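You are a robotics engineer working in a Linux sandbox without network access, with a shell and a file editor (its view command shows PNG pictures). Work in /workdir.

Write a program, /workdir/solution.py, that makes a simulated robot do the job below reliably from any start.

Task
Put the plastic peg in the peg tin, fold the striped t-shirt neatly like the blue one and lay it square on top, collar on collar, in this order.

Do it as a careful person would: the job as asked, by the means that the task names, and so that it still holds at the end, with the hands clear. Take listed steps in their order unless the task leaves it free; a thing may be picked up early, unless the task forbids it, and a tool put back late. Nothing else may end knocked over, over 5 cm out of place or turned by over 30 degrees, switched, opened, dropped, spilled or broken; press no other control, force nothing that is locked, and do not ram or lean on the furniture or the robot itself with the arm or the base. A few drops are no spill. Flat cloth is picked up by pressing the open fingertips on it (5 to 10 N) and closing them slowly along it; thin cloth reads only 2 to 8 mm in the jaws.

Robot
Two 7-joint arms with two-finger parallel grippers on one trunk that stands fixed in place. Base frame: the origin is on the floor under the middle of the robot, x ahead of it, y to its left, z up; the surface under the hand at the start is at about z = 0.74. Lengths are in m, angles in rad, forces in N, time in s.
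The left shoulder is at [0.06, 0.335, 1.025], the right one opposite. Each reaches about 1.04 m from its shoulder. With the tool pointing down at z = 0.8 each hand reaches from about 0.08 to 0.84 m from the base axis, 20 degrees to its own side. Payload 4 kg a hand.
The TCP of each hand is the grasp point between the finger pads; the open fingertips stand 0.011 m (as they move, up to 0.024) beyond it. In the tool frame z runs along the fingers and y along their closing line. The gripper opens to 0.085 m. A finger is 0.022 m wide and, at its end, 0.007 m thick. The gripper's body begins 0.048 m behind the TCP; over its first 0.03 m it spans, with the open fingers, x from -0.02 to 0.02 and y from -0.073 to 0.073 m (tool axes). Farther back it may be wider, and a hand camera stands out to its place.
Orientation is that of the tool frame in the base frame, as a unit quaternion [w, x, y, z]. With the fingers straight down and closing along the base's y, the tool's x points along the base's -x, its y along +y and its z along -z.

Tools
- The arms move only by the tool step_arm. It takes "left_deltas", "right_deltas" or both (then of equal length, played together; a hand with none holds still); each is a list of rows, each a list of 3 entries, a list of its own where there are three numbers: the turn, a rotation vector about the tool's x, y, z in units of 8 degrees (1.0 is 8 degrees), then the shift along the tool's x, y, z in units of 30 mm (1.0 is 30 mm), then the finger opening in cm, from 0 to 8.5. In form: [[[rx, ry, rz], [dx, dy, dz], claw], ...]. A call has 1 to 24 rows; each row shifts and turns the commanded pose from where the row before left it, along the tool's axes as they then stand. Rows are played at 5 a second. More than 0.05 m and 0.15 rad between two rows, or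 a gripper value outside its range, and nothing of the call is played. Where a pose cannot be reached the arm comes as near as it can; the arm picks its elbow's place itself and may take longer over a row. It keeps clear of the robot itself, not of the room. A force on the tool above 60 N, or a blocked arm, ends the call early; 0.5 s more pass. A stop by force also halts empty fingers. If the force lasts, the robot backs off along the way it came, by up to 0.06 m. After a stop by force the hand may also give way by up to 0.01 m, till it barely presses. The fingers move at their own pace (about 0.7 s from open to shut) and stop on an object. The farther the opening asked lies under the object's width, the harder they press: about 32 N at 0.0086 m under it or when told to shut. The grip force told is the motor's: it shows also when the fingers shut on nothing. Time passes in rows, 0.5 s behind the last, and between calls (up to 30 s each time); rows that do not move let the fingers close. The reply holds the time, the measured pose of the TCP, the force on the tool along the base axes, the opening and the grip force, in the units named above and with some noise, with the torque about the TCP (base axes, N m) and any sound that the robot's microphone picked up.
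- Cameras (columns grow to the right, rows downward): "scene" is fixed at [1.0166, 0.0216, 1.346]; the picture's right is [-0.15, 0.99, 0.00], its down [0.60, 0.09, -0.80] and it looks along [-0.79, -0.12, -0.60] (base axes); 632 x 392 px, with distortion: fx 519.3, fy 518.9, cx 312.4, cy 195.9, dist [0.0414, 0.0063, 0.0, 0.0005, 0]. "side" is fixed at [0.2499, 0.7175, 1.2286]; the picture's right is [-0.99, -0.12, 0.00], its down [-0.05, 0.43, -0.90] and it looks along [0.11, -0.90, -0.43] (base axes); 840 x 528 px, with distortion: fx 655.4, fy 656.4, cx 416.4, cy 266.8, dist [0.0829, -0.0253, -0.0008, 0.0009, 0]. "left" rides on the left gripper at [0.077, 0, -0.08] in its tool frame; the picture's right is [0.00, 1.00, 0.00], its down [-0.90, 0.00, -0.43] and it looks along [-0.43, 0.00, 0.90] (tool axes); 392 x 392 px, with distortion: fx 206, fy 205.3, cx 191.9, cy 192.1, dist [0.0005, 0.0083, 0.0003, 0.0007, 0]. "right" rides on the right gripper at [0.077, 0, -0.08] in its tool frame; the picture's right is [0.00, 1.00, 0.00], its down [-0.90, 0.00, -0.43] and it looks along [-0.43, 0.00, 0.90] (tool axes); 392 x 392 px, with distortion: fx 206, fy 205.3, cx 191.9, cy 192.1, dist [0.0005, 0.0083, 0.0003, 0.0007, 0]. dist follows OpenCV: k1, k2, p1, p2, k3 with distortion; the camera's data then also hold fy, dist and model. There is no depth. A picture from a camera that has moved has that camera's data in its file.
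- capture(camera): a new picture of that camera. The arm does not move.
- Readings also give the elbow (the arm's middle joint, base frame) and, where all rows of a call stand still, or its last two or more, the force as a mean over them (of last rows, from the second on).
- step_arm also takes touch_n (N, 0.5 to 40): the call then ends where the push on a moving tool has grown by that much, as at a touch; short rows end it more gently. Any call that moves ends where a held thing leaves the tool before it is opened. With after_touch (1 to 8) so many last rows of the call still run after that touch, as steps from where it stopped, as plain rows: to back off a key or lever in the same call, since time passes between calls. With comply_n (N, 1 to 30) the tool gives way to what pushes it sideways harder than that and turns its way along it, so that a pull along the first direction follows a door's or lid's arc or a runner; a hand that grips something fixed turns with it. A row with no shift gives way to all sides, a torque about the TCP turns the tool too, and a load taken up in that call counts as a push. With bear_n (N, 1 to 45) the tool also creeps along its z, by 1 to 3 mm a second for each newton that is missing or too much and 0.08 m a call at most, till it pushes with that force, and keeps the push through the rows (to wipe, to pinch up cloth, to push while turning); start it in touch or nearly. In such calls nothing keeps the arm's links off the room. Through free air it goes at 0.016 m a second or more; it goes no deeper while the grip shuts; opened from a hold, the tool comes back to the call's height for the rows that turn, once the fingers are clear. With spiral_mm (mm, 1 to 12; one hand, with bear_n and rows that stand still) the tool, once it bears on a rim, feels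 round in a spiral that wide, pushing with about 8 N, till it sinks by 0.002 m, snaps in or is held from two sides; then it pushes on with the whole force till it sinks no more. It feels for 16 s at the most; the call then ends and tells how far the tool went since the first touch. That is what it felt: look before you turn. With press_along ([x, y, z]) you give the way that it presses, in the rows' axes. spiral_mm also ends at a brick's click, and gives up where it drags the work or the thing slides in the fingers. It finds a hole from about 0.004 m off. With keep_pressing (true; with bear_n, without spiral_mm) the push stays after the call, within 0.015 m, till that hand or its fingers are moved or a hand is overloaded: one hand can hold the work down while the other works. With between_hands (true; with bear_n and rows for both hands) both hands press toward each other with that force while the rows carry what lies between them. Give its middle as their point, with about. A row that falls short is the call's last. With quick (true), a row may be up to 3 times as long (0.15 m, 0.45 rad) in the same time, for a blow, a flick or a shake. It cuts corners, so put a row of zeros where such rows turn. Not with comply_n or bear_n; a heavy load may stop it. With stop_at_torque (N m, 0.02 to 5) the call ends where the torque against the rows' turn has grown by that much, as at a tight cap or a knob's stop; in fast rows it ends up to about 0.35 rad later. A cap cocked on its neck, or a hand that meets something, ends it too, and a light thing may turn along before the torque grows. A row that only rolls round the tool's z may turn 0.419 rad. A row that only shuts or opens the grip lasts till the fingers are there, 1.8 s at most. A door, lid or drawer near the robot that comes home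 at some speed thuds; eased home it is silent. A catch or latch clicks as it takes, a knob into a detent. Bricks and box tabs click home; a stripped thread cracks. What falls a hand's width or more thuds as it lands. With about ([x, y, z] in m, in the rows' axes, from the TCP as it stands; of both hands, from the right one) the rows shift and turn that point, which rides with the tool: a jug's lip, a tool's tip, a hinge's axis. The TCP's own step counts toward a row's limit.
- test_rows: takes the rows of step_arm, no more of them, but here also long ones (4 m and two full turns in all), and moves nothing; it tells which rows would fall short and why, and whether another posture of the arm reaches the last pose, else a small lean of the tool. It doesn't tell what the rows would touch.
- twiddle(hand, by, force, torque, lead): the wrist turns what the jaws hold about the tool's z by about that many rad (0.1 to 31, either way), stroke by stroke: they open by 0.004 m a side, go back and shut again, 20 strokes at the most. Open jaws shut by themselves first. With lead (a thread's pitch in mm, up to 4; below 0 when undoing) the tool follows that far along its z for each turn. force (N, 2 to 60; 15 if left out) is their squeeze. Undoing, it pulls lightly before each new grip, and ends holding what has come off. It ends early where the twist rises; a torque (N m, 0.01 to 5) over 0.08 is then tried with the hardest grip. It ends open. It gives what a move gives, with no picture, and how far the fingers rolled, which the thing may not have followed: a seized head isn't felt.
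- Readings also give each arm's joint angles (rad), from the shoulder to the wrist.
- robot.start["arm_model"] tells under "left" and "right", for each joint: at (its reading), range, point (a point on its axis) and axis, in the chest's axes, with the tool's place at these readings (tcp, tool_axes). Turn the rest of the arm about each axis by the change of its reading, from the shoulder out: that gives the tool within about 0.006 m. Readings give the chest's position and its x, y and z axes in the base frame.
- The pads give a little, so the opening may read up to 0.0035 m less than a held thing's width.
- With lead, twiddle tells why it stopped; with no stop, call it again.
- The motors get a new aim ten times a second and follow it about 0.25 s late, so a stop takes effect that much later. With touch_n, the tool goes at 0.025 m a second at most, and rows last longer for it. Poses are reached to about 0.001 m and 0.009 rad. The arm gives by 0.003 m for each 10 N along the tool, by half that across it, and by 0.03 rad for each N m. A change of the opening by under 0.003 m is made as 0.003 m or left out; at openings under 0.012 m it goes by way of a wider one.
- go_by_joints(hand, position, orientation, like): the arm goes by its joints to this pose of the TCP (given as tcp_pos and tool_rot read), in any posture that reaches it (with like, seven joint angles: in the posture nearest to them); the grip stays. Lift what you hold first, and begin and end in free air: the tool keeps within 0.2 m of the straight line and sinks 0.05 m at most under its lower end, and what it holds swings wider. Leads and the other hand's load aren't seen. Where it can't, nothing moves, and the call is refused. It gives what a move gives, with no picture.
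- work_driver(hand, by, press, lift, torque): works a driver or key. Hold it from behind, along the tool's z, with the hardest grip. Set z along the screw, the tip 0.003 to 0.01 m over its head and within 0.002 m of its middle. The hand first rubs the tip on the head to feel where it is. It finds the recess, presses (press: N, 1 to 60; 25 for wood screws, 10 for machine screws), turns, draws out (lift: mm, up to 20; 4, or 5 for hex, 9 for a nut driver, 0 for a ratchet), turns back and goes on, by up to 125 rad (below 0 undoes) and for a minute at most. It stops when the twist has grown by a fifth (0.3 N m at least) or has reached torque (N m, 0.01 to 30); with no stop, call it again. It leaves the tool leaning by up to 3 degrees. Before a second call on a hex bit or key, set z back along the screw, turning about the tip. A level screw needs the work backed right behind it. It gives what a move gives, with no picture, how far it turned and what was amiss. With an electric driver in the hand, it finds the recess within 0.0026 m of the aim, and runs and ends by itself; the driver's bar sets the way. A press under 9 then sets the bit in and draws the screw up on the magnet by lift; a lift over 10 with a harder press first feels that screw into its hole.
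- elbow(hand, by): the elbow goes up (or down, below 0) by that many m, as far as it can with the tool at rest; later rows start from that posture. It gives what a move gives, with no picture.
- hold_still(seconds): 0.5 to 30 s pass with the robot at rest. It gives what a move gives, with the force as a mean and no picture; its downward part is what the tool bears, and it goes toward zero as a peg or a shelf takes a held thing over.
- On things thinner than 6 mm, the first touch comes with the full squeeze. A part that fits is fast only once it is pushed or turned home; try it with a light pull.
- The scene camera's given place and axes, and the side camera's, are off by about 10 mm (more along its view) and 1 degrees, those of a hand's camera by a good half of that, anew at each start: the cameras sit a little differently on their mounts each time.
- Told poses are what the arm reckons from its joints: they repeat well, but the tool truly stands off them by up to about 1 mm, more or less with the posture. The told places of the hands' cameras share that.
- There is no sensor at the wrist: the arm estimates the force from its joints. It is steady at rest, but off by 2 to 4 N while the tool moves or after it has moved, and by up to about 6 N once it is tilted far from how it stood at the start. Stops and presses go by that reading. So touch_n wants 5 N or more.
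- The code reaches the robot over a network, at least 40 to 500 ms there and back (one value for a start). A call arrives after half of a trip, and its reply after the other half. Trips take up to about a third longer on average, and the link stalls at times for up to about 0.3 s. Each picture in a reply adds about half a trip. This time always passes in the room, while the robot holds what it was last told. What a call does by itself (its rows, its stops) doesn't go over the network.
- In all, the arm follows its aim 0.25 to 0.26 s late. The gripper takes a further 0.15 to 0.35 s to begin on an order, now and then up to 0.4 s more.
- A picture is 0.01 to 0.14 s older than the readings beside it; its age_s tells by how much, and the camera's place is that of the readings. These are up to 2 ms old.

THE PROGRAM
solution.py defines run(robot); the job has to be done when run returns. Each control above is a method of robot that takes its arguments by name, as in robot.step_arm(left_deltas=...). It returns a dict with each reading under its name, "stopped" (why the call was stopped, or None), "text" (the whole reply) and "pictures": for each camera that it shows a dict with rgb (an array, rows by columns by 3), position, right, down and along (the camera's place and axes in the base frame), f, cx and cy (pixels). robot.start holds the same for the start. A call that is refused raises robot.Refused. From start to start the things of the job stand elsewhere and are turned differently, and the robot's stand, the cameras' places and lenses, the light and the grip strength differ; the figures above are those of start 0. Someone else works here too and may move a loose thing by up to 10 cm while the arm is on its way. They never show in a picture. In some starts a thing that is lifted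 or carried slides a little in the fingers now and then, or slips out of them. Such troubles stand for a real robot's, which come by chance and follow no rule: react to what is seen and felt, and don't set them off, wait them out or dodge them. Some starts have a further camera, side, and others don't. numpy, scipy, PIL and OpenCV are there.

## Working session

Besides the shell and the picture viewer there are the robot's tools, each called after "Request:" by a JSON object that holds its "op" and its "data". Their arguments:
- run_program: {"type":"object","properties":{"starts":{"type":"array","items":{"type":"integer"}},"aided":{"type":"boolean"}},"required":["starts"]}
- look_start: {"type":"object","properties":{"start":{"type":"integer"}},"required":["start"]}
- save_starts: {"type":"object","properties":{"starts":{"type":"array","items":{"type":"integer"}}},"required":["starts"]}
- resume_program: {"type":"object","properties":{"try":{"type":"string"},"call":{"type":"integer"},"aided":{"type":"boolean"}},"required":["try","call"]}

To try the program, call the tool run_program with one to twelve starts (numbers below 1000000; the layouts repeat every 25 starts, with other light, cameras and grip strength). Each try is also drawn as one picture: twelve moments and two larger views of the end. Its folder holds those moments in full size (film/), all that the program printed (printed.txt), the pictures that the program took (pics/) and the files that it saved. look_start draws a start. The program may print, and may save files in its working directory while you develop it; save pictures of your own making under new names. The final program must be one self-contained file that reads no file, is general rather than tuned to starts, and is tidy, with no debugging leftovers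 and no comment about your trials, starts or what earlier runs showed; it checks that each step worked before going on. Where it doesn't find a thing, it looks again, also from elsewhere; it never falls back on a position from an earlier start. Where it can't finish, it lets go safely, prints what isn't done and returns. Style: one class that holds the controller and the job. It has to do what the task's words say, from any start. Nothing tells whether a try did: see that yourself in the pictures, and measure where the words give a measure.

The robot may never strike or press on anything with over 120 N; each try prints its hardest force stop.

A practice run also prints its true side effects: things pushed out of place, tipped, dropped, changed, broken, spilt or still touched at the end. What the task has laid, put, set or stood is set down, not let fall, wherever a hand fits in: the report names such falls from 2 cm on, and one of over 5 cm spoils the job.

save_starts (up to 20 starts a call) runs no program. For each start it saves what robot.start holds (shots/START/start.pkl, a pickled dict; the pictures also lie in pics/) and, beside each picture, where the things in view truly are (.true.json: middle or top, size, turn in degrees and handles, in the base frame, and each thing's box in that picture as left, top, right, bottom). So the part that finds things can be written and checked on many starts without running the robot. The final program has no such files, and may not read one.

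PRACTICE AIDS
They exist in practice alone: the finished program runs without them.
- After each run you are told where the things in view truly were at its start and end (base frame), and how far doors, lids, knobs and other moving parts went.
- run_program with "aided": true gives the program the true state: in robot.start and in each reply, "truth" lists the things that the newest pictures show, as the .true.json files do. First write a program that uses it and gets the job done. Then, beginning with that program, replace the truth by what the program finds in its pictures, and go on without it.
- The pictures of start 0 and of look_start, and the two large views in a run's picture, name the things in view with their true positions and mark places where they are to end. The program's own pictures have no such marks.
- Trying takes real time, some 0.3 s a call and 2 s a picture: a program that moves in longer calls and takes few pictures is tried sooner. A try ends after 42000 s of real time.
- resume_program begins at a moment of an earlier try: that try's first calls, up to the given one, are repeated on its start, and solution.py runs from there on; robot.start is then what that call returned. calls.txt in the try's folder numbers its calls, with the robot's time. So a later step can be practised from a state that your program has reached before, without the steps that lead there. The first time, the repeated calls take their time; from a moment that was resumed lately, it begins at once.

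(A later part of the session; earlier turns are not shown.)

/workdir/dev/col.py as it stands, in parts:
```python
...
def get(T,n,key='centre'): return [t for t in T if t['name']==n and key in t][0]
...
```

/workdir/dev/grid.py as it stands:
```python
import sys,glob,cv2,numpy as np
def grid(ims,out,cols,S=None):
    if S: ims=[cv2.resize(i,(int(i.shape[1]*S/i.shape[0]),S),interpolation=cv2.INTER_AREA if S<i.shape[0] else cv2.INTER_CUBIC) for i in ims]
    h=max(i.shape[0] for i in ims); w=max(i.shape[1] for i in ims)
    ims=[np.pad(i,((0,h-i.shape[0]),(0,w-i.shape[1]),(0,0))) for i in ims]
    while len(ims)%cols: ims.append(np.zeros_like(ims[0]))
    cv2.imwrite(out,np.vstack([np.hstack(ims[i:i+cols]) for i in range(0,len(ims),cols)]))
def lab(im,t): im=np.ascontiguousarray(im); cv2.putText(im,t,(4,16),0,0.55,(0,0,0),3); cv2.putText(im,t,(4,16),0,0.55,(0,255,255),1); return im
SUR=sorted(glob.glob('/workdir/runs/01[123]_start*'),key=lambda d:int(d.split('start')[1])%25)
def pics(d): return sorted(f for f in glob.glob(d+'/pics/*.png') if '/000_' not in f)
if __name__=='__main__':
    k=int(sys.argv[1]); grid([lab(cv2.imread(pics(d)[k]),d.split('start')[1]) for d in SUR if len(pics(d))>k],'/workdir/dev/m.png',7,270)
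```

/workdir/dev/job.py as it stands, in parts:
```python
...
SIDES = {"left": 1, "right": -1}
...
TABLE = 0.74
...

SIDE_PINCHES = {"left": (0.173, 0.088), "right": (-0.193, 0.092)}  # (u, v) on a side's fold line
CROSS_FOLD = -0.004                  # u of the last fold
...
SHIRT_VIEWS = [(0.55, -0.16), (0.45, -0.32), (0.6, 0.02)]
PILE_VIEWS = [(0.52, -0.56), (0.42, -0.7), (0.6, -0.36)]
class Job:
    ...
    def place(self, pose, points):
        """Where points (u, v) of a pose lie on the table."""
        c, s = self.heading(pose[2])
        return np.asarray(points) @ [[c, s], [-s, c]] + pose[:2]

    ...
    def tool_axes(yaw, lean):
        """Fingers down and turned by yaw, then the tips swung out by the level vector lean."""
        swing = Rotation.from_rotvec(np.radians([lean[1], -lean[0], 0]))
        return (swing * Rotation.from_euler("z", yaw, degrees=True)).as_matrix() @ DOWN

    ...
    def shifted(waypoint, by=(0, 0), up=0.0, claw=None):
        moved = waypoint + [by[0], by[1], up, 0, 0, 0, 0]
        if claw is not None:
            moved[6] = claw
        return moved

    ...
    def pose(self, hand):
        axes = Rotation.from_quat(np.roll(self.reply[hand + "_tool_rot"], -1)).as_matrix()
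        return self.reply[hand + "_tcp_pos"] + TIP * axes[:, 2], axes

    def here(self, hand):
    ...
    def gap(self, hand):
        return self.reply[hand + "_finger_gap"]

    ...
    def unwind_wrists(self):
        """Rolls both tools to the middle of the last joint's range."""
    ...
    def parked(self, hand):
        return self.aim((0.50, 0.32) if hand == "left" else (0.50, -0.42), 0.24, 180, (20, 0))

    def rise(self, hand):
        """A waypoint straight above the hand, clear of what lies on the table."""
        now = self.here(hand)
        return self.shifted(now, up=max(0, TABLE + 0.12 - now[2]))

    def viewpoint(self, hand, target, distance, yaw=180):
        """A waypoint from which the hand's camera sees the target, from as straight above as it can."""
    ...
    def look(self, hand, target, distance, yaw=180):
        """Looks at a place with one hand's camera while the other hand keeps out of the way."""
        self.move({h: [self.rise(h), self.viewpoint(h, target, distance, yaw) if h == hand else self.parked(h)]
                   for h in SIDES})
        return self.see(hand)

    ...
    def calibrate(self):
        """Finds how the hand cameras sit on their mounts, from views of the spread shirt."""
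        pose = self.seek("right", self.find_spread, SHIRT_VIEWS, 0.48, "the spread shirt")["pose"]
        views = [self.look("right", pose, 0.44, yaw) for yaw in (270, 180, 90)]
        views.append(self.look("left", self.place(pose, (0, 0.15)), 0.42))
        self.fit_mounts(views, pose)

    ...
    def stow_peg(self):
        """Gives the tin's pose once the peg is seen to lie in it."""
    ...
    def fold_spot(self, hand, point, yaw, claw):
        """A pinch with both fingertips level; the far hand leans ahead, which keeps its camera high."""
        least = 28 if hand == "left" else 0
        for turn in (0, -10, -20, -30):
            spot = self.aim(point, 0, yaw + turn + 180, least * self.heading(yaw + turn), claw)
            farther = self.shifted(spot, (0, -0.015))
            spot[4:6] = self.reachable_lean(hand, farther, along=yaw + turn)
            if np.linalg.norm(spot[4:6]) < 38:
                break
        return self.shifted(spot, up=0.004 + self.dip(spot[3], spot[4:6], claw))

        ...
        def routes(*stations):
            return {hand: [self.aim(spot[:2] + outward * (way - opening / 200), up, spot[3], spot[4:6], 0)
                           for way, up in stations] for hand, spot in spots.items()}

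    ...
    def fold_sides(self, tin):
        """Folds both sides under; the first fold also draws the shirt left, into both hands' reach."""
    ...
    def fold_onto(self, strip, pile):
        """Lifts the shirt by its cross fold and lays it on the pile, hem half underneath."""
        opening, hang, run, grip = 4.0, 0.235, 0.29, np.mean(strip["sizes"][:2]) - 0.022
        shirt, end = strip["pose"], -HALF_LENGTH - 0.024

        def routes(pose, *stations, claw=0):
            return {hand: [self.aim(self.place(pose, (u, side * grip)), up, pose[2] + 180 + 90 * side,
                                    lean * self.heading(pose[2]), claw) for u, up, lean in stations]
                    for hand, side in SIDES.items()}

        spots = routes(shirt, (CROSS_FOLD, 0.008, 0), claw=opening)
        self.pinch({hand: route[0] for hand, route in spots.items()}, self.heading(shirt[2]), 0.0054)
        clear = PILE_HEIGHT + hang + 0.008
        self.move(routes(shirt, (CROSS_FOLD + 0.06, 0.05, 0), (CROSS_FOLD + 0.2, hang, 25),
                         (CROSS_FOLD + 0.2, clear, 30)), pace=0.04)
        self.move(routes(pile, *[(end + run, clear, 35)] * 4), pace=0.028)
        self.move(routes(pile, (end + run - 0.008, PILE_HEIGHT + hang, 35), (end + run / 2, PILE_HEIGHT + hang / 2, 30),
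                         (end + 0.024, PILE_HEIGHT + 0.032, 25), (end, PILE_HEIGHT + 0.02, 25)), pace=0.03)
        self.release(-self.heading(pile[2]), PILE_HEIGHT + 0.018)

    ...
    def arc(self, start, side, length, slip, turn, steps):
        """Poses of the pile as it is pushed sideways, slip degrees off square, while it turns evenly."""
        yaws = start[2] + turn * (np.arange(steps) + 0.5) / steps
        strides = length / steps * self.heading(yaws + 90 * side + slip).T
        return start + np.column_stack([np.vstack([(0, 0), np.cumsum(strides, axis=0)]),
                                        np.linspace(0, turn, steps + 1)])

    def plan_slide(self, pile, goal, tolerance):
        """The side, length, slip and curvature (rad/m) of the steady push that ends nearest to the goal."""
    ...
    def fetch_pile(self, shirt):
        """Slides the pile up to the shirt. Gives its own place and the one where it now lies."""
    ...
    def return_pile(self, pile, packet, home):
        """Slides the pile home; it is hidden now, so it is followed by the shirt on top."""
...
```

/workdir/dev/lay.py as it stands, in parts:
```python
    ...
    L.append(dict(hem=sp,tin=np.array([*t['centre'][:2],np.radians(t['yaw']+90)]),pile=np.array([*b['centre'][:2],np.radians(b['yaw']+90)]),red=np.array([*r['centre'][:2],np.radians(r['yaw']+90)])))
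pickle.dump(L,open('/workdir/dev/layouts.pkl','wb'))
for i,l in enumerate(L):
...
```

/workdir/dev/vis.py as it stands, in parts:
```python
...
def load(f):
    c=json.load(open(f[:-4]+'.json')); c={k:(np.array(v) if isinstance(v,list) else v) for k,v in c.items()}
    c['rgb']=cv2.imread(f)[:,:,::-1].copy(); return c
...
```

View /workdir/dev/m.png

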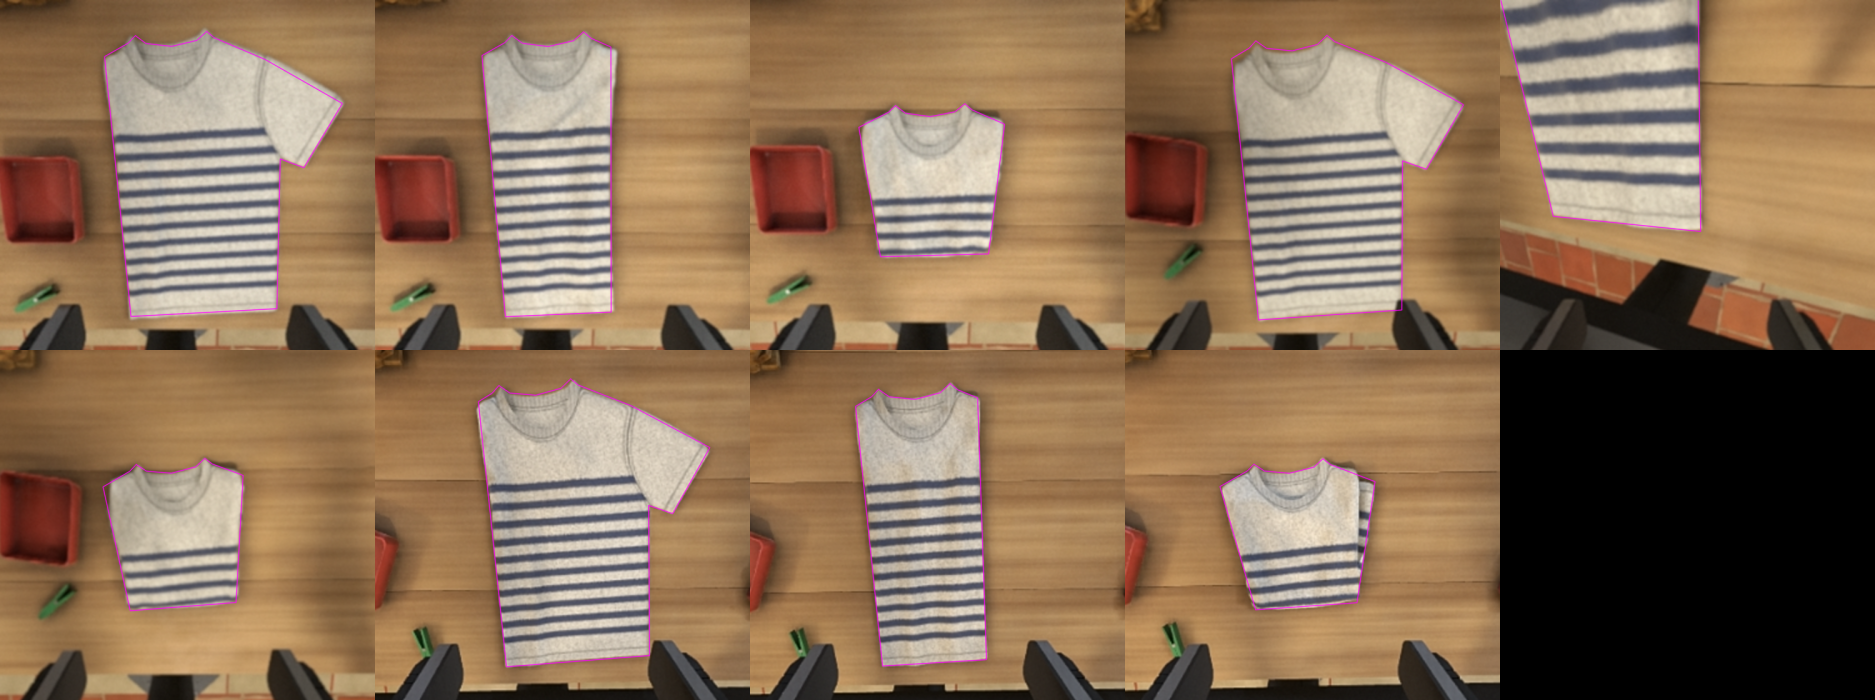

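```bash
cd /workdir; ls runs/008_start11/pics/*.png runs/008_start24/pics/*.png | xargs -n1 basename | tr '\n' ' '; ls runs/008_start11/film; python3 - <<'E'
import sys; sys.path.insert(0,'dev')
from grid import *
ims=[]
for n in(11,24):
    P=sorted(glob.glob(f'runs/008_start{n}/pics/*scene.png'))
    ims+=[lab(cv2.imread(f),f[-20:]) for f in P[-3:]]
grid(ims,'dev/m.png',3,392)
E
```

```text
000_left.png 000_right.png 000_scene.png 000_side.png 010_scene.png 012_right.png 016_right.png 017_scene.png 024_scene.png 026_right.png 031_right.png 032_scene.png 039_scene.png 045_right.png 046_scene.png 000_left.png 000_right.png 000_scene.png 000_side.png 010_scene.png 012_right.png 016_right.png 017_scene.png 024_scene.png 026_right.png 030_right.png 031_scene.png 038_scene.png 043_right.png 044_scene.png 00_0s.png
01_18s.png
02_25s.png
03_34s.png
04_42s.png
05_48s.png
06_55s.png
07_62s.png
08_72s.png
09_78s.png
10_86s.png
11_87s.png
```

View /workdir/dev/m.png

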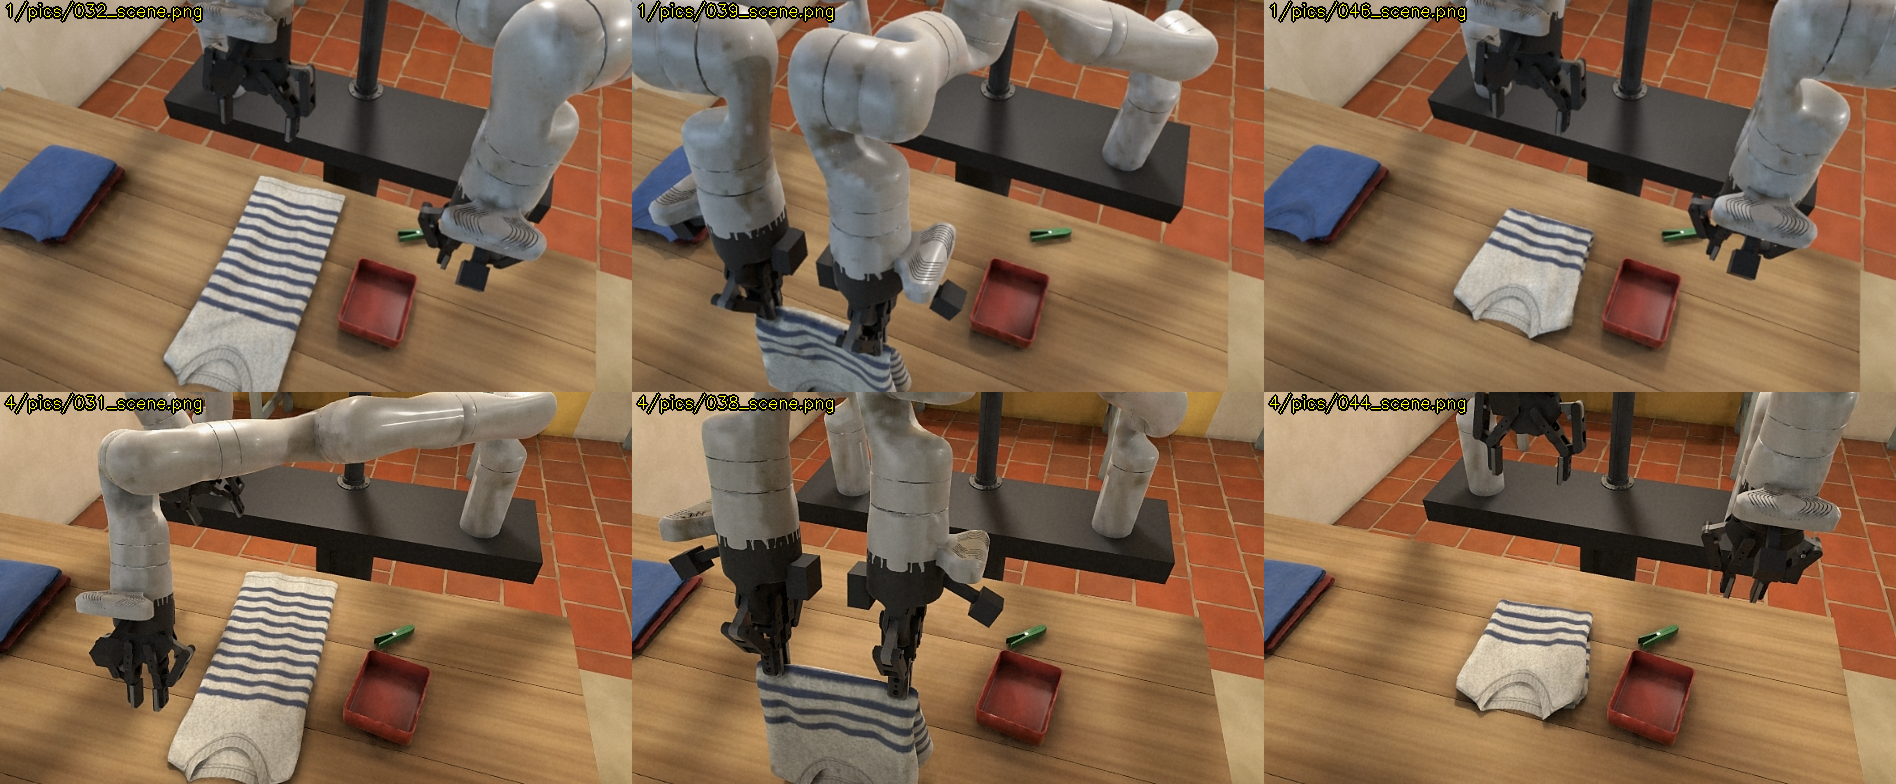

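```bash
cd /workdir/dev
cat > mk2.py <<'E'
import sys
s=open('/workdir/dev/job.py').read()
for f in sys.argv[1:]: s+='\n\n'+open('/workdir/dev/'+f).read()
open('/workdir/solution.py','w').write(s); compile(s,'s','exec')
E
cat > dry.py <<'E'
# dry run: the cloth and pile moves are made in the air, what would be seen is made up
_Job=Job
class Job(_Job):
    air=False
    def move(s,routes,pace=0.044,**o):
        if s.air:
            o.pop('bear_n',None)
        try: return _Job.move(s,routes,pace,**o)
        except RuntimeError as e:
            print(s.stage,e,{h:(r[-1].round(2).tolist(),s.here(h).round(2).tolist()) for h,r in routes.items()},s.reply.get('text','')[:200]); return False
    def gap(s,h): return 0.006 if s.air and s.claw[h]==0 else _Job.gap(s,h)
    def seek(s,hand,finder,targets,distance,what):
        if not s.air: return _Job.seek(s,hand,finder,targets,distance,what)
        s.move({h:[s.rise(h),s.viewpoint(h,targets[0],distance) if h==hand else s.parked(h)] for h in SIDES})
        if finder in(s.find_pile,): return {'pose':s.P}
        if finder==s.find_packet: return {'pose':np.r_[s.place(s.P,(-0.1165,0)),s.P[2]],'sizes':np.array([.09,.095,.002,0]),'ragged':0}
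        return {'pose':s.S,'sizes':np.array([.088,.088,-.22,0])}
    def tuck(s,shirt,side,drag):
        s.stage=f'tuck{side}'; _Job.tuck(s,shirt,side,drag); s.S=np.r_[s.place(shirt,(0,side*drag)),shirt[2]]
    def slide(s,pile,goal,tol,lean):
        s.stage=f'slide{lean}'; side,L,b,k=s.plan_slide(pile,goal,tol); s.P=s.arc(pile,side,L,b,np.degrees(L*k),8)[-1]
        if lean<10: print('slide',np.round([L,b,k],2),s.P.round(2),end=' ')
        _Job.slide(s,pile,goal,tol,lean); s.stage='after '+s.stage
    def fold_onto(s,*a): s.stage='half'; _Job.fold_onto(s,*a)
    def rest(s,tin):
        global TABLE
        s.air=True; t=TABLE; TABLE+=s.lift
        try:
            strip=s.fold_sides(tin); home,pile=s.fetch_pile(strip['pose']); s.fold_onto(strip,pile); s.return_pile(pile,pile,home)
        finally: TABLE=t
        print('t',round(s.reply['clock']))
    def work(s):
        s.stage='peg'; s.lift=0.055
        s.unwind_wrists(); s.calibrate(); tin=s.stow_peg(); print('peg',round(s.reply['clock']),end=' ')
        s.S=s.seek('right',s.find_spread,SHIRT_VIEWS,.48,'shirt')['pose']; s.P=s.seek('right',s.find_pile,PILE_VIEWS,.4,'pile')['pose']
        s.rest(tin)
E
cat > fake.py <<'E'
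import pickle,numpy as np,time
from scipy.spatial.transform import Rotation as Rot
np.set_printoptions(suppress=True,linewidth=200)
G={}; exec(open('job.py').read()+'\n'+open('dry.py').read(),G)
class Fake:
    def __init__(s):
        s.P={h:(np.array([.5,.25*k,1.0]),G['Job'].tool_axes(180,(0,0))) for h,k in G['SIDES'].items()}; s.t=0; s.c={h:8.5 for h in s.P}; s.start=s.rep(); s.log=[]
    def rep(s):
        r={'stopped':None,'clock':s.t}
        for h,(p,R) in s.P.items(): r[h+'_tcp_pos']=p.tolist(); r[h+'_tool_rot']=np.roll(Rot.from_matrix(R).as_quat(),1).tolist(); r[h+'_finger_gap']=s.c[h]/100
        return r
    def step_arm(s,**k):
        n=[len(k[h+'_deltas']) for h in s.P if h+'_deltas' in k]; assert len(set(n))==1 and n[0]<=24
        for i in range(n[0]):
            for h in s.P:
                if h+'_deltas' not in k: continue
                t,d,c=k[h+'_deltas'][i]; p,R=s.P[h]; t=np.radians(8)*np.array(t); d=.03*np.array(d)
                assert np.linalg.norm(t)<.15 and np.linalg.norm(d)<.05,(t,d)
                s.P[h]=(p+R@d,R@Rot.from_rotvec(t).as_matrix()); s.c[h]=c
            s.log.append((s.J.stage,{h:(s.P[h],s.c[h]) for h in s.P}))
        s.t+=.2*n[0]+.9; return s.rep()
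for i,l in enumerate(pickle.load(open('layouts.pkl','rb'))):
    r=Fake(); J=G['Job'](r); r.J=J; J.lift=0; J.stage='go'; dg=lambda p:np.r_[p[:2],np.degrees(p[2])]
    J.S=dg(l['hem']); J.S[:2]=J.place(J.S,(.219,0)); J.P=dg(l['pile']); print(i,end=' '); t0=time.time(); J.rest(dg(l['tin']))
    H=[x for st,x in r.log if st=='half' and x['left'][1]==0]
    lean=lambda R:np.round(np.degrees(np.arcsin(R[:2,2]))).astype(int).tolist()
    top=max(H,key=lambda x:-x['left'][0][1][1,2])
    print('     half: worst left',lean(top['left'][0][1]),'end L',lean(H[-1]['left'][0][1]),'R',lean(H[-1]['right'][0][1]),'min hand dist',round(min(np.linalg.norm(x['left'][0][0]-x['right'][0][0]) for st,x in r.log),3),round(time.time()-t0,1))
E
python3 fake.py
```

```text
0 slide [  0.35 -11.57  -0.21] [ 0.53 -0.26 -5.23] t 95
     half: worst left [38, -5] end L [25, -2] R [14, -3] min hand dist 0.098 0.6
1 slide [ 0.35 -1.18  0.79] [ 0.54 -0.29 -8.98] t 96
     half: worst left [40, -10] end L [25, -4] R [14, -4] min hand dist 0.097 0.6
2 slide [ 0.31 -1.98 -0.06] [ 0.54 -0.26 -3.12] t 93
     half: worst left [38, -4] end L [25, -1] R [15, -2] min hand dist 0.095 0.5
3 slide [  0.26 -17.    -1.27] [  0.48  -0.26 -16.61] t 93
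     half: worst left [33, -9] end L [24, -7] R [7, -10] min hand dist 0.096 0.6
4 slide [ 0.24  5.7  -0.3 ] [ 0.55 -0.26  1.87] t 92
     half: worst left [39, -2] end L [25, 1] R [17, 1] min hand dist 0.092 0.6
5 slide [ 0.37 -8.93 -0.57] [ 0.53 -0.29 -1.99] t 94
     half: worst left [41, -6] end L [25, -1] R [14, 0] min hand dist 0.097 0.6
6 slide [ 0.29 17.    1.25] [ 0.59 -0.34  6.74] t 95
     half: worst left [50, -9] end L [25, 3] R [25, 3] min hand dist 0.09 0.5
7 slide [ 0.23 -9.96 -0.75] [ 0.53 -0.26  1.86] t 92
     half: worst left [38, -1] end L [25, 1] R [14, 1] min hand dist 0.097 0.5
8 slide [ 0.37 13.81  0.55] [ 0.55 -0.26 -2.29] t 96
     half: worst left [39, -5] end L [25, -1] R [17, -1] min hand dist 0.091 0.5
9 slide [ 0.36 -9.79 -0.77] [ 0.53 -0.27 -0.8 ] t 94
     half: worst left [39, -4] end L [25, 0] R [14, 0] min hand dist 0.096 0.4
10 slide [0.39 9.77 0.91] [ 0.55 -0.27 -5.69] t 97
     half: worst left [40, -8] end L [25, -2] R [16, -3] min hand dist 0.093 0.5
11 slide [ 0.24 -6.33 -0.29] [ 0.53 -0.26 -1.94] t 92
     half: worst left [38, -3] end L [25, -1] R [14, -1] min hand dist 0.096 0.6
12 slide [ 0.33 10.77  0.58] [ 0.55 -0.26 -3.91] t 95
     half: worst left [39, -5] end L [25, -2] R [16, -2] min hand dist 0.092 0.5
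13 slide [ 0.29 17.    0.82] [ 0.56 -0.26 -0.31] t 95
     half: worst left [40, -4] end L [25, 0] R [19, 0] min hand dist 0.09 0.4
14 slide [ 0.26 -3.93  0.93] [  0.54  -0.26 -13.26] t 94
     half: worst left [38, -11] end L [24, -6] R [16, -7] min hand dist 0.097 0.6
15 slide [ 0.4  10.01  0.01] [ 0.55 -0.26  0.16] t 96
     half: worst left [39, -3] end L [25, 0] R [17, 0] min hand dist 0.091 0.4
16 slide [ 0.33 14.57  0.25] [ 0.55 -0.27 -0.22] t 96
     half: worst left [40, -4] end L [25, 0] R [17, 0] min hand dist 0.09 0.4
17 slide [ 0.35 17.    1.38] [ 0.57 -0.26 -0.46] t 97
     half: worst left [41, -4] end L [25, 0] R [20, 0] min hand dist 0.092 0.4
18 slide [ 0.37 -4.3  -0.59] [ 0.54 -0.27 -0.34] t 95
     half: worst left [40, -4] end L [25, 0] R [15, 0] min hand dist 0.095 0.5
19 slide [ 0.31 -6.38 -1.17] [ 0.53 -0.27  4.41] t 94
     half: worst left [39, -1] end L [25, 2] R [16, 2] min hand dist 0.094 0.4
20 slide [  0.36 -17.    -0.78] [ 0.53 -0.3  -5.15] t 95
     half: worst left [41, -8] end L [25, -2] R [13, -2] min hand dist 0.099 0.5
21 slide [ 0.28 -4.1  -0.57] [ 0.54 -0.26  0.83] t 93
     half: worst left [38, -2] end L [25, 0] R [15, 0] min hand dist 0.095 0.4
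22 slide [0.39 0.65 0.42] [ 0.54 -0.26 -5.49] t 96
     half: worst left [38, -6] end L [25, -2] R [15, -3] min hand dist 0.095 0.3
23 slide [ 0.26 -1.14 -0.34] [ 0.54 -0.26 -0.05] t 94
     half: worst left [38, -3] end L [25, 0] R [16, 0] min hand dist 0.094 0.3
24 slide [ 0.31  6.93 -0.15] [ 0.54 -0.26  0.38] t 94
     half: worst left [39, -3] end L [25, 0] R [17, 0] min hand dist 0.092 0.5
```

```bash
cd /workdir/dev; cat >> fake.py <<'E'
    def balls(p,R,c):
        q=[((0,0,z),.05) for z in np.arange(-.08,-.33,-.03)]+[((0,k*(c/200),0),.015) for k in(-1,1)]+[((0,k*.055,-.05),.02) for k in(-1,1)]+[((.085,0,-.085),.028),((-.045,0,-.11),.025),((.06,.03,-.17),.025),((.06,-.03,-.17),.025)]
        return np.array([p+R@a for a,_ in q]),np.array([b for _,b in q])
    def clr(x):
        (A,a),(B,b)=(balls(*x[h][0],x[h][1]) for h in('left','right')); return (np.linalg.norm(A[:,None]-B,axis=2)-a[:,None]-b).min()
    C=np.array([clr(x) for st,x in r.log]); k=C.argmin(); print('     clear',C[k].round(3),r.log[k][0],k,[(r.log[k][1][h][0][0].round(2),r.log[k][1][h][1]) for h in('left','right')])
    if i>5: break
E
python3 fake.py | grep clear
```

```text
     clear -0.008 half 260 [(array([ 0.44, -0.19,  0.85]), 0.0), (array([ 0.43, -0.32,  0.85]), 0.0)]
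     clear -0.009 half 245 [(array([ 0.67, -0.11,  1.05]), 0.0), (array([ 0.66, -0.24,  1.05]), 0.0)]
     clear -0.008 slide30 270 [(array([ 0.34, -0.18,  0.88]), 2.6), (array([ 0.43, -0.23,  0.89]), 8.5)]
     clear -0.012 slide30 270 [(array([ 0.3 , -0.14,  0.88]), 2.6), (array([ 0.35, -0.22,  0.88]), 8.5)]
     clear -0.014 slide30 269 [(array([ 0.34, -0.2 ,  0.88]), 2.6), (array([ 0.43, -0.24,  0.89]), 8.5)]
     clear -0.008 half 240 [(array([ 0.65, -0.1 ,  1.05]), 0.0), (array([ 0.65, -0.24,  1.05]), 0.0)]
     clear -0.024 slide30 279 [(array([ 0.38, -0.3 ,  0.88]), 2.6), (array([ 0.47, -0.33,  0.89]), 8.5)]
```

```bash
cd /workdir/dev; sed -i 's/s.fold_onto(strip,pile); s.return_pile/s.fold_onto(strip,pile); s.stage="look"; s.see_packet(pile); s.return_pile/' dry.py; sed -i 's/((-.045,0,-.11),.025)/((-.035,0,-.11),.02)/; /if i>5: break/d' fake.py; cat >> fake.py <<'E'
    st=np.array([a for a,_ in r.log]); print('     by stage',{str(a):float(C[st==a].min().round(3)) for a in dict.fromkeys(st)})
E
python3 fake.py | grep 'by stage'
```

```text
     by stage {'go': 0.345, 'tuck1': 0.065, 'tuck-1': 0.068, 'slide5': 0.583, 'after slide5': 0.433, 'half': 0.021, 'look': 0.025, 'slide30': 0.18, 'after slide30': 0.509}
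     by stage {'go': 0.345, 'tuck1': 0.065, 'tuck-1': 0.071, 'slide5': 0.611, 'after slide5': 0.458, 'half': 0.021, 'look': 0.024, 'slide30': 0.214, 'after slide30': 0.563}
     by stage {'go': 0.345, 'tuck1': 0.068, 'tuck-1': 0.075, 'slide5': 0.585, 'after slide5': 0.431, 'half': 0.022, 'look': 0.026, 'slide30': 0.17, 'after slide30': 0.477}
     by stage {'go': 0.345, 'tuck1': 0.065, 'tuck-1': 0.066, 'slide5': 0.57, 'after slide5': 0.431, 'half': 0.014, 'look': 0.015, 'slide30': 0.19, 'after slide30': 0.408}
     by stage {'go': 0.345, 'tuck1': 0.042, 'tuck-1': 0.044, 'slide5': 0.588, 'after slide5': 0.431, 'half': 0.022, 'look': 0.028, 'slide30': 0.16, 'after slide30': 0.415}
     by stage {'go': 0.345, 'tuck1': 0.066, 'tuck-1': 0.074, 'slide5': 0.611, 'after slide5': 0.459, 'half': 0.022, 'look': 0.031, 'slide30': 0.195, 'after slide30': 0.561}
     by stage {'go': 0.345, 'tuck1': -0.001, 'tuck-1': 0.056, 'slide5': 0.683, 'after slide5': 0.517, 'half': 0.022, 'look': 0.022, 'slide30': 0.251, 'after slide30': 0.577}
     by stage {'go': 0.345, 'tuck1': 0.053, 'tuck-1': 0.056, 'slide5': 0.585, 'after slide5': 0.431, 'half': 0.022, 'look': 0.031, 'slide30': 0.161, 'after slide30': 0.405}
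     by stage {'go': 0.345, 'tuck1': 0.043, 'tuck-1': 0.045, 'slide5': 0.592, 'after slide5': 0.431, 'half': 0.022, 'look': 0.026, 'slide30': 0.164, 'after slide30': 0.559}
     by stage {'go': 0.345, 'tuck1': 0.058, 'tuck-1': 0.059, 'slide5': 0.597, 'after slide5': 0.445, 'half': 0.022, 'look': 0.03, 'slide30': 0.178, 'after slide30': 0.543}
     by stage {'go': 0.345, 'tuck1': 0.05, 'tuck-1': 0.053, 'slide5': 0.606, 'after slide5': 0.446, 'half': 0.022, 'look': 0.025, 'slide30': 0.189, 'after slide30': 0.607}
     by stage {'go': 0.345, 'tuck1': 0.056, 'tuck-1': 0.059, 'slide5': 0.584, 'after slide5': 0.431, 'half': 0.022, 'look': 0.028, 'slide30': 0.167, 'after slide30': 0.403}
     by stage {'go': 0.345, 'tuck1': 0.058, 'tuck-1': 0.061, 'slide5': 0.591, 'after slide5': 0.431, 'half': 0.022, 'look': 0.025, 'slide30': 0.169, 'after slide30': 0.522}
     by stage {'go': 0.345, 'tuck1': 0.034, 'tuck-1': 0.008, 'slide5': 0.596, 'after slide5': 0.431, 'half': 0.022, 'look': 0.025, 'slide30': 0.165, 'after slide30': 0.487}
     by stage {'go': 0.345, 'tuck1': 0.065, 'tuck-1': 0.066, 'slide5': 0.582, 'after slide5': 0.431, 'half': 0.018, 'look': 0.018, 'slide30': 0.209, 'after slide30': 0.451}
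     by stage {'go': 0.345, 'tuck1': 0.043, 'tuck-1': 0.046, 'slide5': 0.591, 'after slide5': 0.433, 'half': 0.022, 'look': 0.028, 'slide30': 0.162, 'after slide30': 0.567}
     by stage {'go': 0.345, 'tuck1': 0.037, 'tuck-1': 0.04, 'slide5': 0.604, 'after slide5': 0.445, 'half': 0.022, 'look': 0.028, 'slide30': 0.174, 'after slide30': 0.522}
     by stage {'go': 0.345, 'tuck1': 0.029, 'tuck-1': 0.011, 'slide5': 0.598, 'after slide5': 0.431, 'half': 0.022, 'look': 0.025, 'slide30': 0.169, 'after slide30': 0.577}
     by stage {'go': 0.345, 'tuck1': 0.058, 'tuck-1': 0.059, 'slide5': 0.6, 'after slide5': 0.446, 'half': 0.022, 'look': 0.03, 'slide30': 0.178, 'after slide30': 0.549}
     by stage {'go': 0.345, 'tuck1': 0.045, 'tuck-1': 0.046, 'slide5': 0.599, 'after slide5': 0.444, 'half': 0.022, 'look': 0.032, 'slide30': 0.17, 'after slide30': 0.507}
     by stage {'go': 0.345, 'tuck1': 0.061, 'tuck-1': 0.064, 'slide5': 0.621, 'after slide5': 0.473, 'half': 0.022, 'look': 0.031, 'slide30': 0.216, 'after slide30': 0.561}
     by stage {'go': 0.345, 'tuck1': 0.043, 'tuck-1': 0.045, 'slide5': 0.585, 'after slide5': 0.431, 'half': 0.022, 'look': 0.029, 'slide30': 0.162, 'after slide30': 0.449}
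     by stage {'go': 0.345, 'tuck1': 0.065, 'tuck-1': 0.07, 'slide5': 0.586, 'after slide5': 0.431, 'half': 0.021, 'look': 0.024, 'slide30': 0.177, 'after slide30': 0.567}
     by stage {'go': 0.345, 'tuck1': 0.034, 'tuck-1': 0.008, 'slide5': 0.586, 'after slide5': 0.431, 'half': 0.022, 'look': 0.028, 'slide30': 0.163, 'after slide30': 0.428}
     by stage {'go': 0.345, 'tuck1': 0.042, 'tuck-1': 0.045, 'slide5': 0.588, 'after slide5': 0.431, 'half': 0.022, 'look': 0.028, 'slide30': 0.161, 'after slide30': 0.484}
```

```bash
cd /workdir/dev; cat >> fake.py <<'E'
    if i in(6,13,16):
        for a in('tuck1','tuck-1'):
            idx=np.where(st==a)[0]; print('  det',i,a,(C[idx]*100).round().astype(int).tolist()); k=idx[C[idx].argmin()]; print('  det',[(r.log[k][1][h][0][0].round(2),lean(r.log[k][1][h][0][1]),r.log[k][1][h][1]) for h in('left','right')])
E
python3 fake.py | grep det
```

```text
  det 6 tuck1 [35, 31, 28, 24, 21, 18, 14, 11, 8, 6, 5, 5, 7, 8, 8, 8, 8, 8, 8, 8, 8, 8, 8, 8, 8, 8, 8, 6, 5, 4, 2, 1, 0, 0, 1, 1, 2, 3, 4, 5, 6, 7, 8, 8, 8, 8, 8, 8, 8, 8, 8, 8, 8, 8, 6, 4, 4, 6, 10, 14, 17, 20, 25, 30]
  det [(array([ 0.76, -0.23,  0.92]), [47, -8], 0.0), (array([ 0.42, -0.25,  0.93]), [0, 0], 0.0)]
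  det 6 tuck-1 [30, 27, 24, 21, 18, 16, 15, 14, 12, 10, 8, 7, 6, 6, 7, 7, 7, 7, 7, 7, 7, 7, 7, 7, 7, 7, 7, 7, 7, 7, 7, 7, 7, 7, 7, 7, 7, 7, 7, 7, 7, 7, 7, 7, 7, 7, 7, 7, 7, 7, 7, 7, 7, 6, 6, 6, 6, 6, 6, 7, 9, 11, 13, 14, 15, 17, 19, 21, 24, 27, 30, 30, 33, 37, 41, 45, 49, 53, 57, 61, 65, 69, 73]
  det [(array([ 0.76, -0.2 ,  0.88]), [37, -12], 8.5), (array([ 0.42, -0.24,  0.89]), [1, 0], 8.5)]
  det 13 tuck1 [35, 31, 27, 23, 20, 17, 13, 10, 7, 7, 7, 10, 10, 10, 10, 10, 10, 10, 10, 10, 10, 10, 10, 10, 10, 10, 10, 10, 9, 7, 6, 4, 4, 5, 6, 7, 7, 8, 9, 9, 10, 10, 10, 10, 10, 10, 10, 10, 10, 10, 10, 10, 10, 9, 5, 3, 4, 6, 9, 11, 14, 18, 22]
  det [(array([0.7 , 0.16, 0.91]), [26, 1], 8.5), (array([0.46, 0.06, 0.94]), [4, 0], 8.5)]
  det 13 tuck-1 [22, 19, 16, 13, 11, 10, 8, 5, 3, 2, 2, 3, 5, 6, 6, 6, 6, 6, 6, 6, 6, 6, 6, 6, 6, 6, 6, 6, 6, 6, 6, 6, 6, 6, 6, 6, 6, 6, 6, 6, 6, 6, 6, 6, 6, 6, 6, 6, 6, 6, 5, 5, 4, 4, 3, 1, 1, 1, 3, 5, 7, 9, 10, 12, 14, 16, 19, 22, 22, 26, 29, 33, 37, 41, 45, 49, 53, 57, 61, 65, 69, 73]
  det [(array([ 0.73, -0.05,  0.9 ]), [35, 0], 8.5), (array([ 0.46, -0.13,  0.92]), [3, 0], 8.5)]
  det 16 tuck1 [35, 32, 28, 25, 22, 20, 17, 14, 11, 9, 7, 6, 6, 8, 8, 8, 8, 8, 8, 8, 8, 8, 8, 8, 8, 8, 8, 8, 7, 7, 6, 6, 5, 5, 5, 5, 6, 6, 7, 7, 7, 8, 8, 8, 8, 8, 8, 8, 8, 8, 8, 8, 8, 8, 6, 4, 4, 5, 8, 10, 12, 15, 19, 23]
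  det [(array([0.7 , 0.15, 0.91]), [29, -3], 8.5), (array([0.46, 0.05, 0.94]), [4, 0], 8.5)]
  det 16 tuck-1 [23, 20, 17, 15, 13, 11, 10, 9, 6, 5, 4, 5, 6, 8, 8, 8, 8, 8, 8, 8, 8, 8, 8, 8, 8, 8, 8, 8, 8, 8, 8, 8, 8, 8, 8, 8, 8, 8, 8, 8, 8, 8, 8, 8, 8, 8, 8, 8, 8, 8, 8, 8, 7, 7, 6, 5, 4, 4, 4, 5, 7, 9, 10, 11, 13, 15, 17, 20, 23, 23, 27, 30, 34, 38, 41, 45, 49, 53, 57, 61, 65, 69, 73]
  det [(array([ 0.73, -0.06,  0.9 ]), [32, -4], 8.5), (array([ 0.46, -0.15,  0.92]), [3, 0], 8.5)]
```

```bash
cd /workdir/dev; python3 - <<'E'
s=open('job.py').read()
s=s.replace('''least = 28 if hand == "left" else 0''','''least = 28 if hand == "left" else np.interp(point[0], (0.33, 0.42), (0, 15))''')
s=s.replace('''        """A pinch with both fingertips level; the far hand leans ahead, which keeps its camera high."""''','''        """A pinch with both fingertips level. The lean ahead keeps the camera high and the wrists apart."""''')
s=s.replace('''        self.move({h: [self.rise(h), self.viewpoint(h, target, distance, yaw) if h == hand else self.parked(h)]
                   for h in SIDES})
''','''        other = "left" if hand == "right" else "right"
        self.move({hand: [self.rise(hand), self.viewpoint(hand, target, distance, yaw)],
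                   other: [self.shifted(self.rise(other), (0, 0.03 * SIDES[other])), self.parked(other)]})
''')
s=s.replace('''{"left": (0.173, 0.088), "right": (-0.193, 0.092)}''','''{"left": (0.173, 0.083), "right": (-0.193, 0.086)}''')
s=s.replace("np.mean(strip[\"sizes\"][:2]) - 0.022","max(0.066, np.mean(strip[\"sizes\"][:2]) - 0.02)")
open('job.py','w').write(s)
E
python3 fake.py | grep 'by stage' | cut -c28-64 | tr '\n' '|'; python3 mk2.py dry.py
```

```text
 'tuck1': 0.066, 'tuck-1': 0.068, 'sl| 'tuck1': 0.066, 'tuck-1': 0.071, 'sl| 'tuck1': 0.068, 'tuck-1': 0.074, 'sl| 'tuck1': 0.065, 'tuck-1': 0.066, 'sl| 'tuck1': 0.057, 'tuck-1': 0.06, 'sli| 'tuck1': 0.066, 'tuck-1': 0.074, 'sl| 'tuck1': 0.032, 'tuck-1': 0.087, 'sl| 'tuck1': 0.055, 'tuck-1': 0.058, 'sl| 'tuck1': 0.058, 'tuck-1': 0.06, 'sli| 'tuck1': 0.059, 'tuck-1': 0.06, 'sli| 'tuck1': 0.061, 'tuck-1': 0.063, 'sl| 'tuck1': 0.057, 'tuck-1': 0.059, 'sl| 'tuck1': 0.059, 'tuck-1': 0.061, 'sl| 'tuck1': 0.054, 'tuck-1': 0.034, 'sl| 'tuck1': 0.065, 'tuck-1': 0.066, 'sl| 'tuck1': 0.056, 'tuck-1': 0.06, 'sli| 'tuck1': 0.059, 'tuck-1': 0.033, 'sl| 'tuck1': 0.049, 'tuck-1': 0.037, 'sl| 'tuck1': 0.059, 'tuck-1': 0.06, 'sli| 'tuck1': 0.06, 'tuck-1': 0.061, 'sli| 'tuck1': 0.062, 'tuck-1': 0.065, 'sl| 'tuck1': 0.058, 'tuck-1': 0.06, 'sli| 'tuck1': 0.065, 'tuck-1': 0.069, 'sl| 'tuck1': 0.054, 'tuck-1': 0.034, 'sl| 'tuck1': 0.058, 'tuck-1': 0.06, 'sli|
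```

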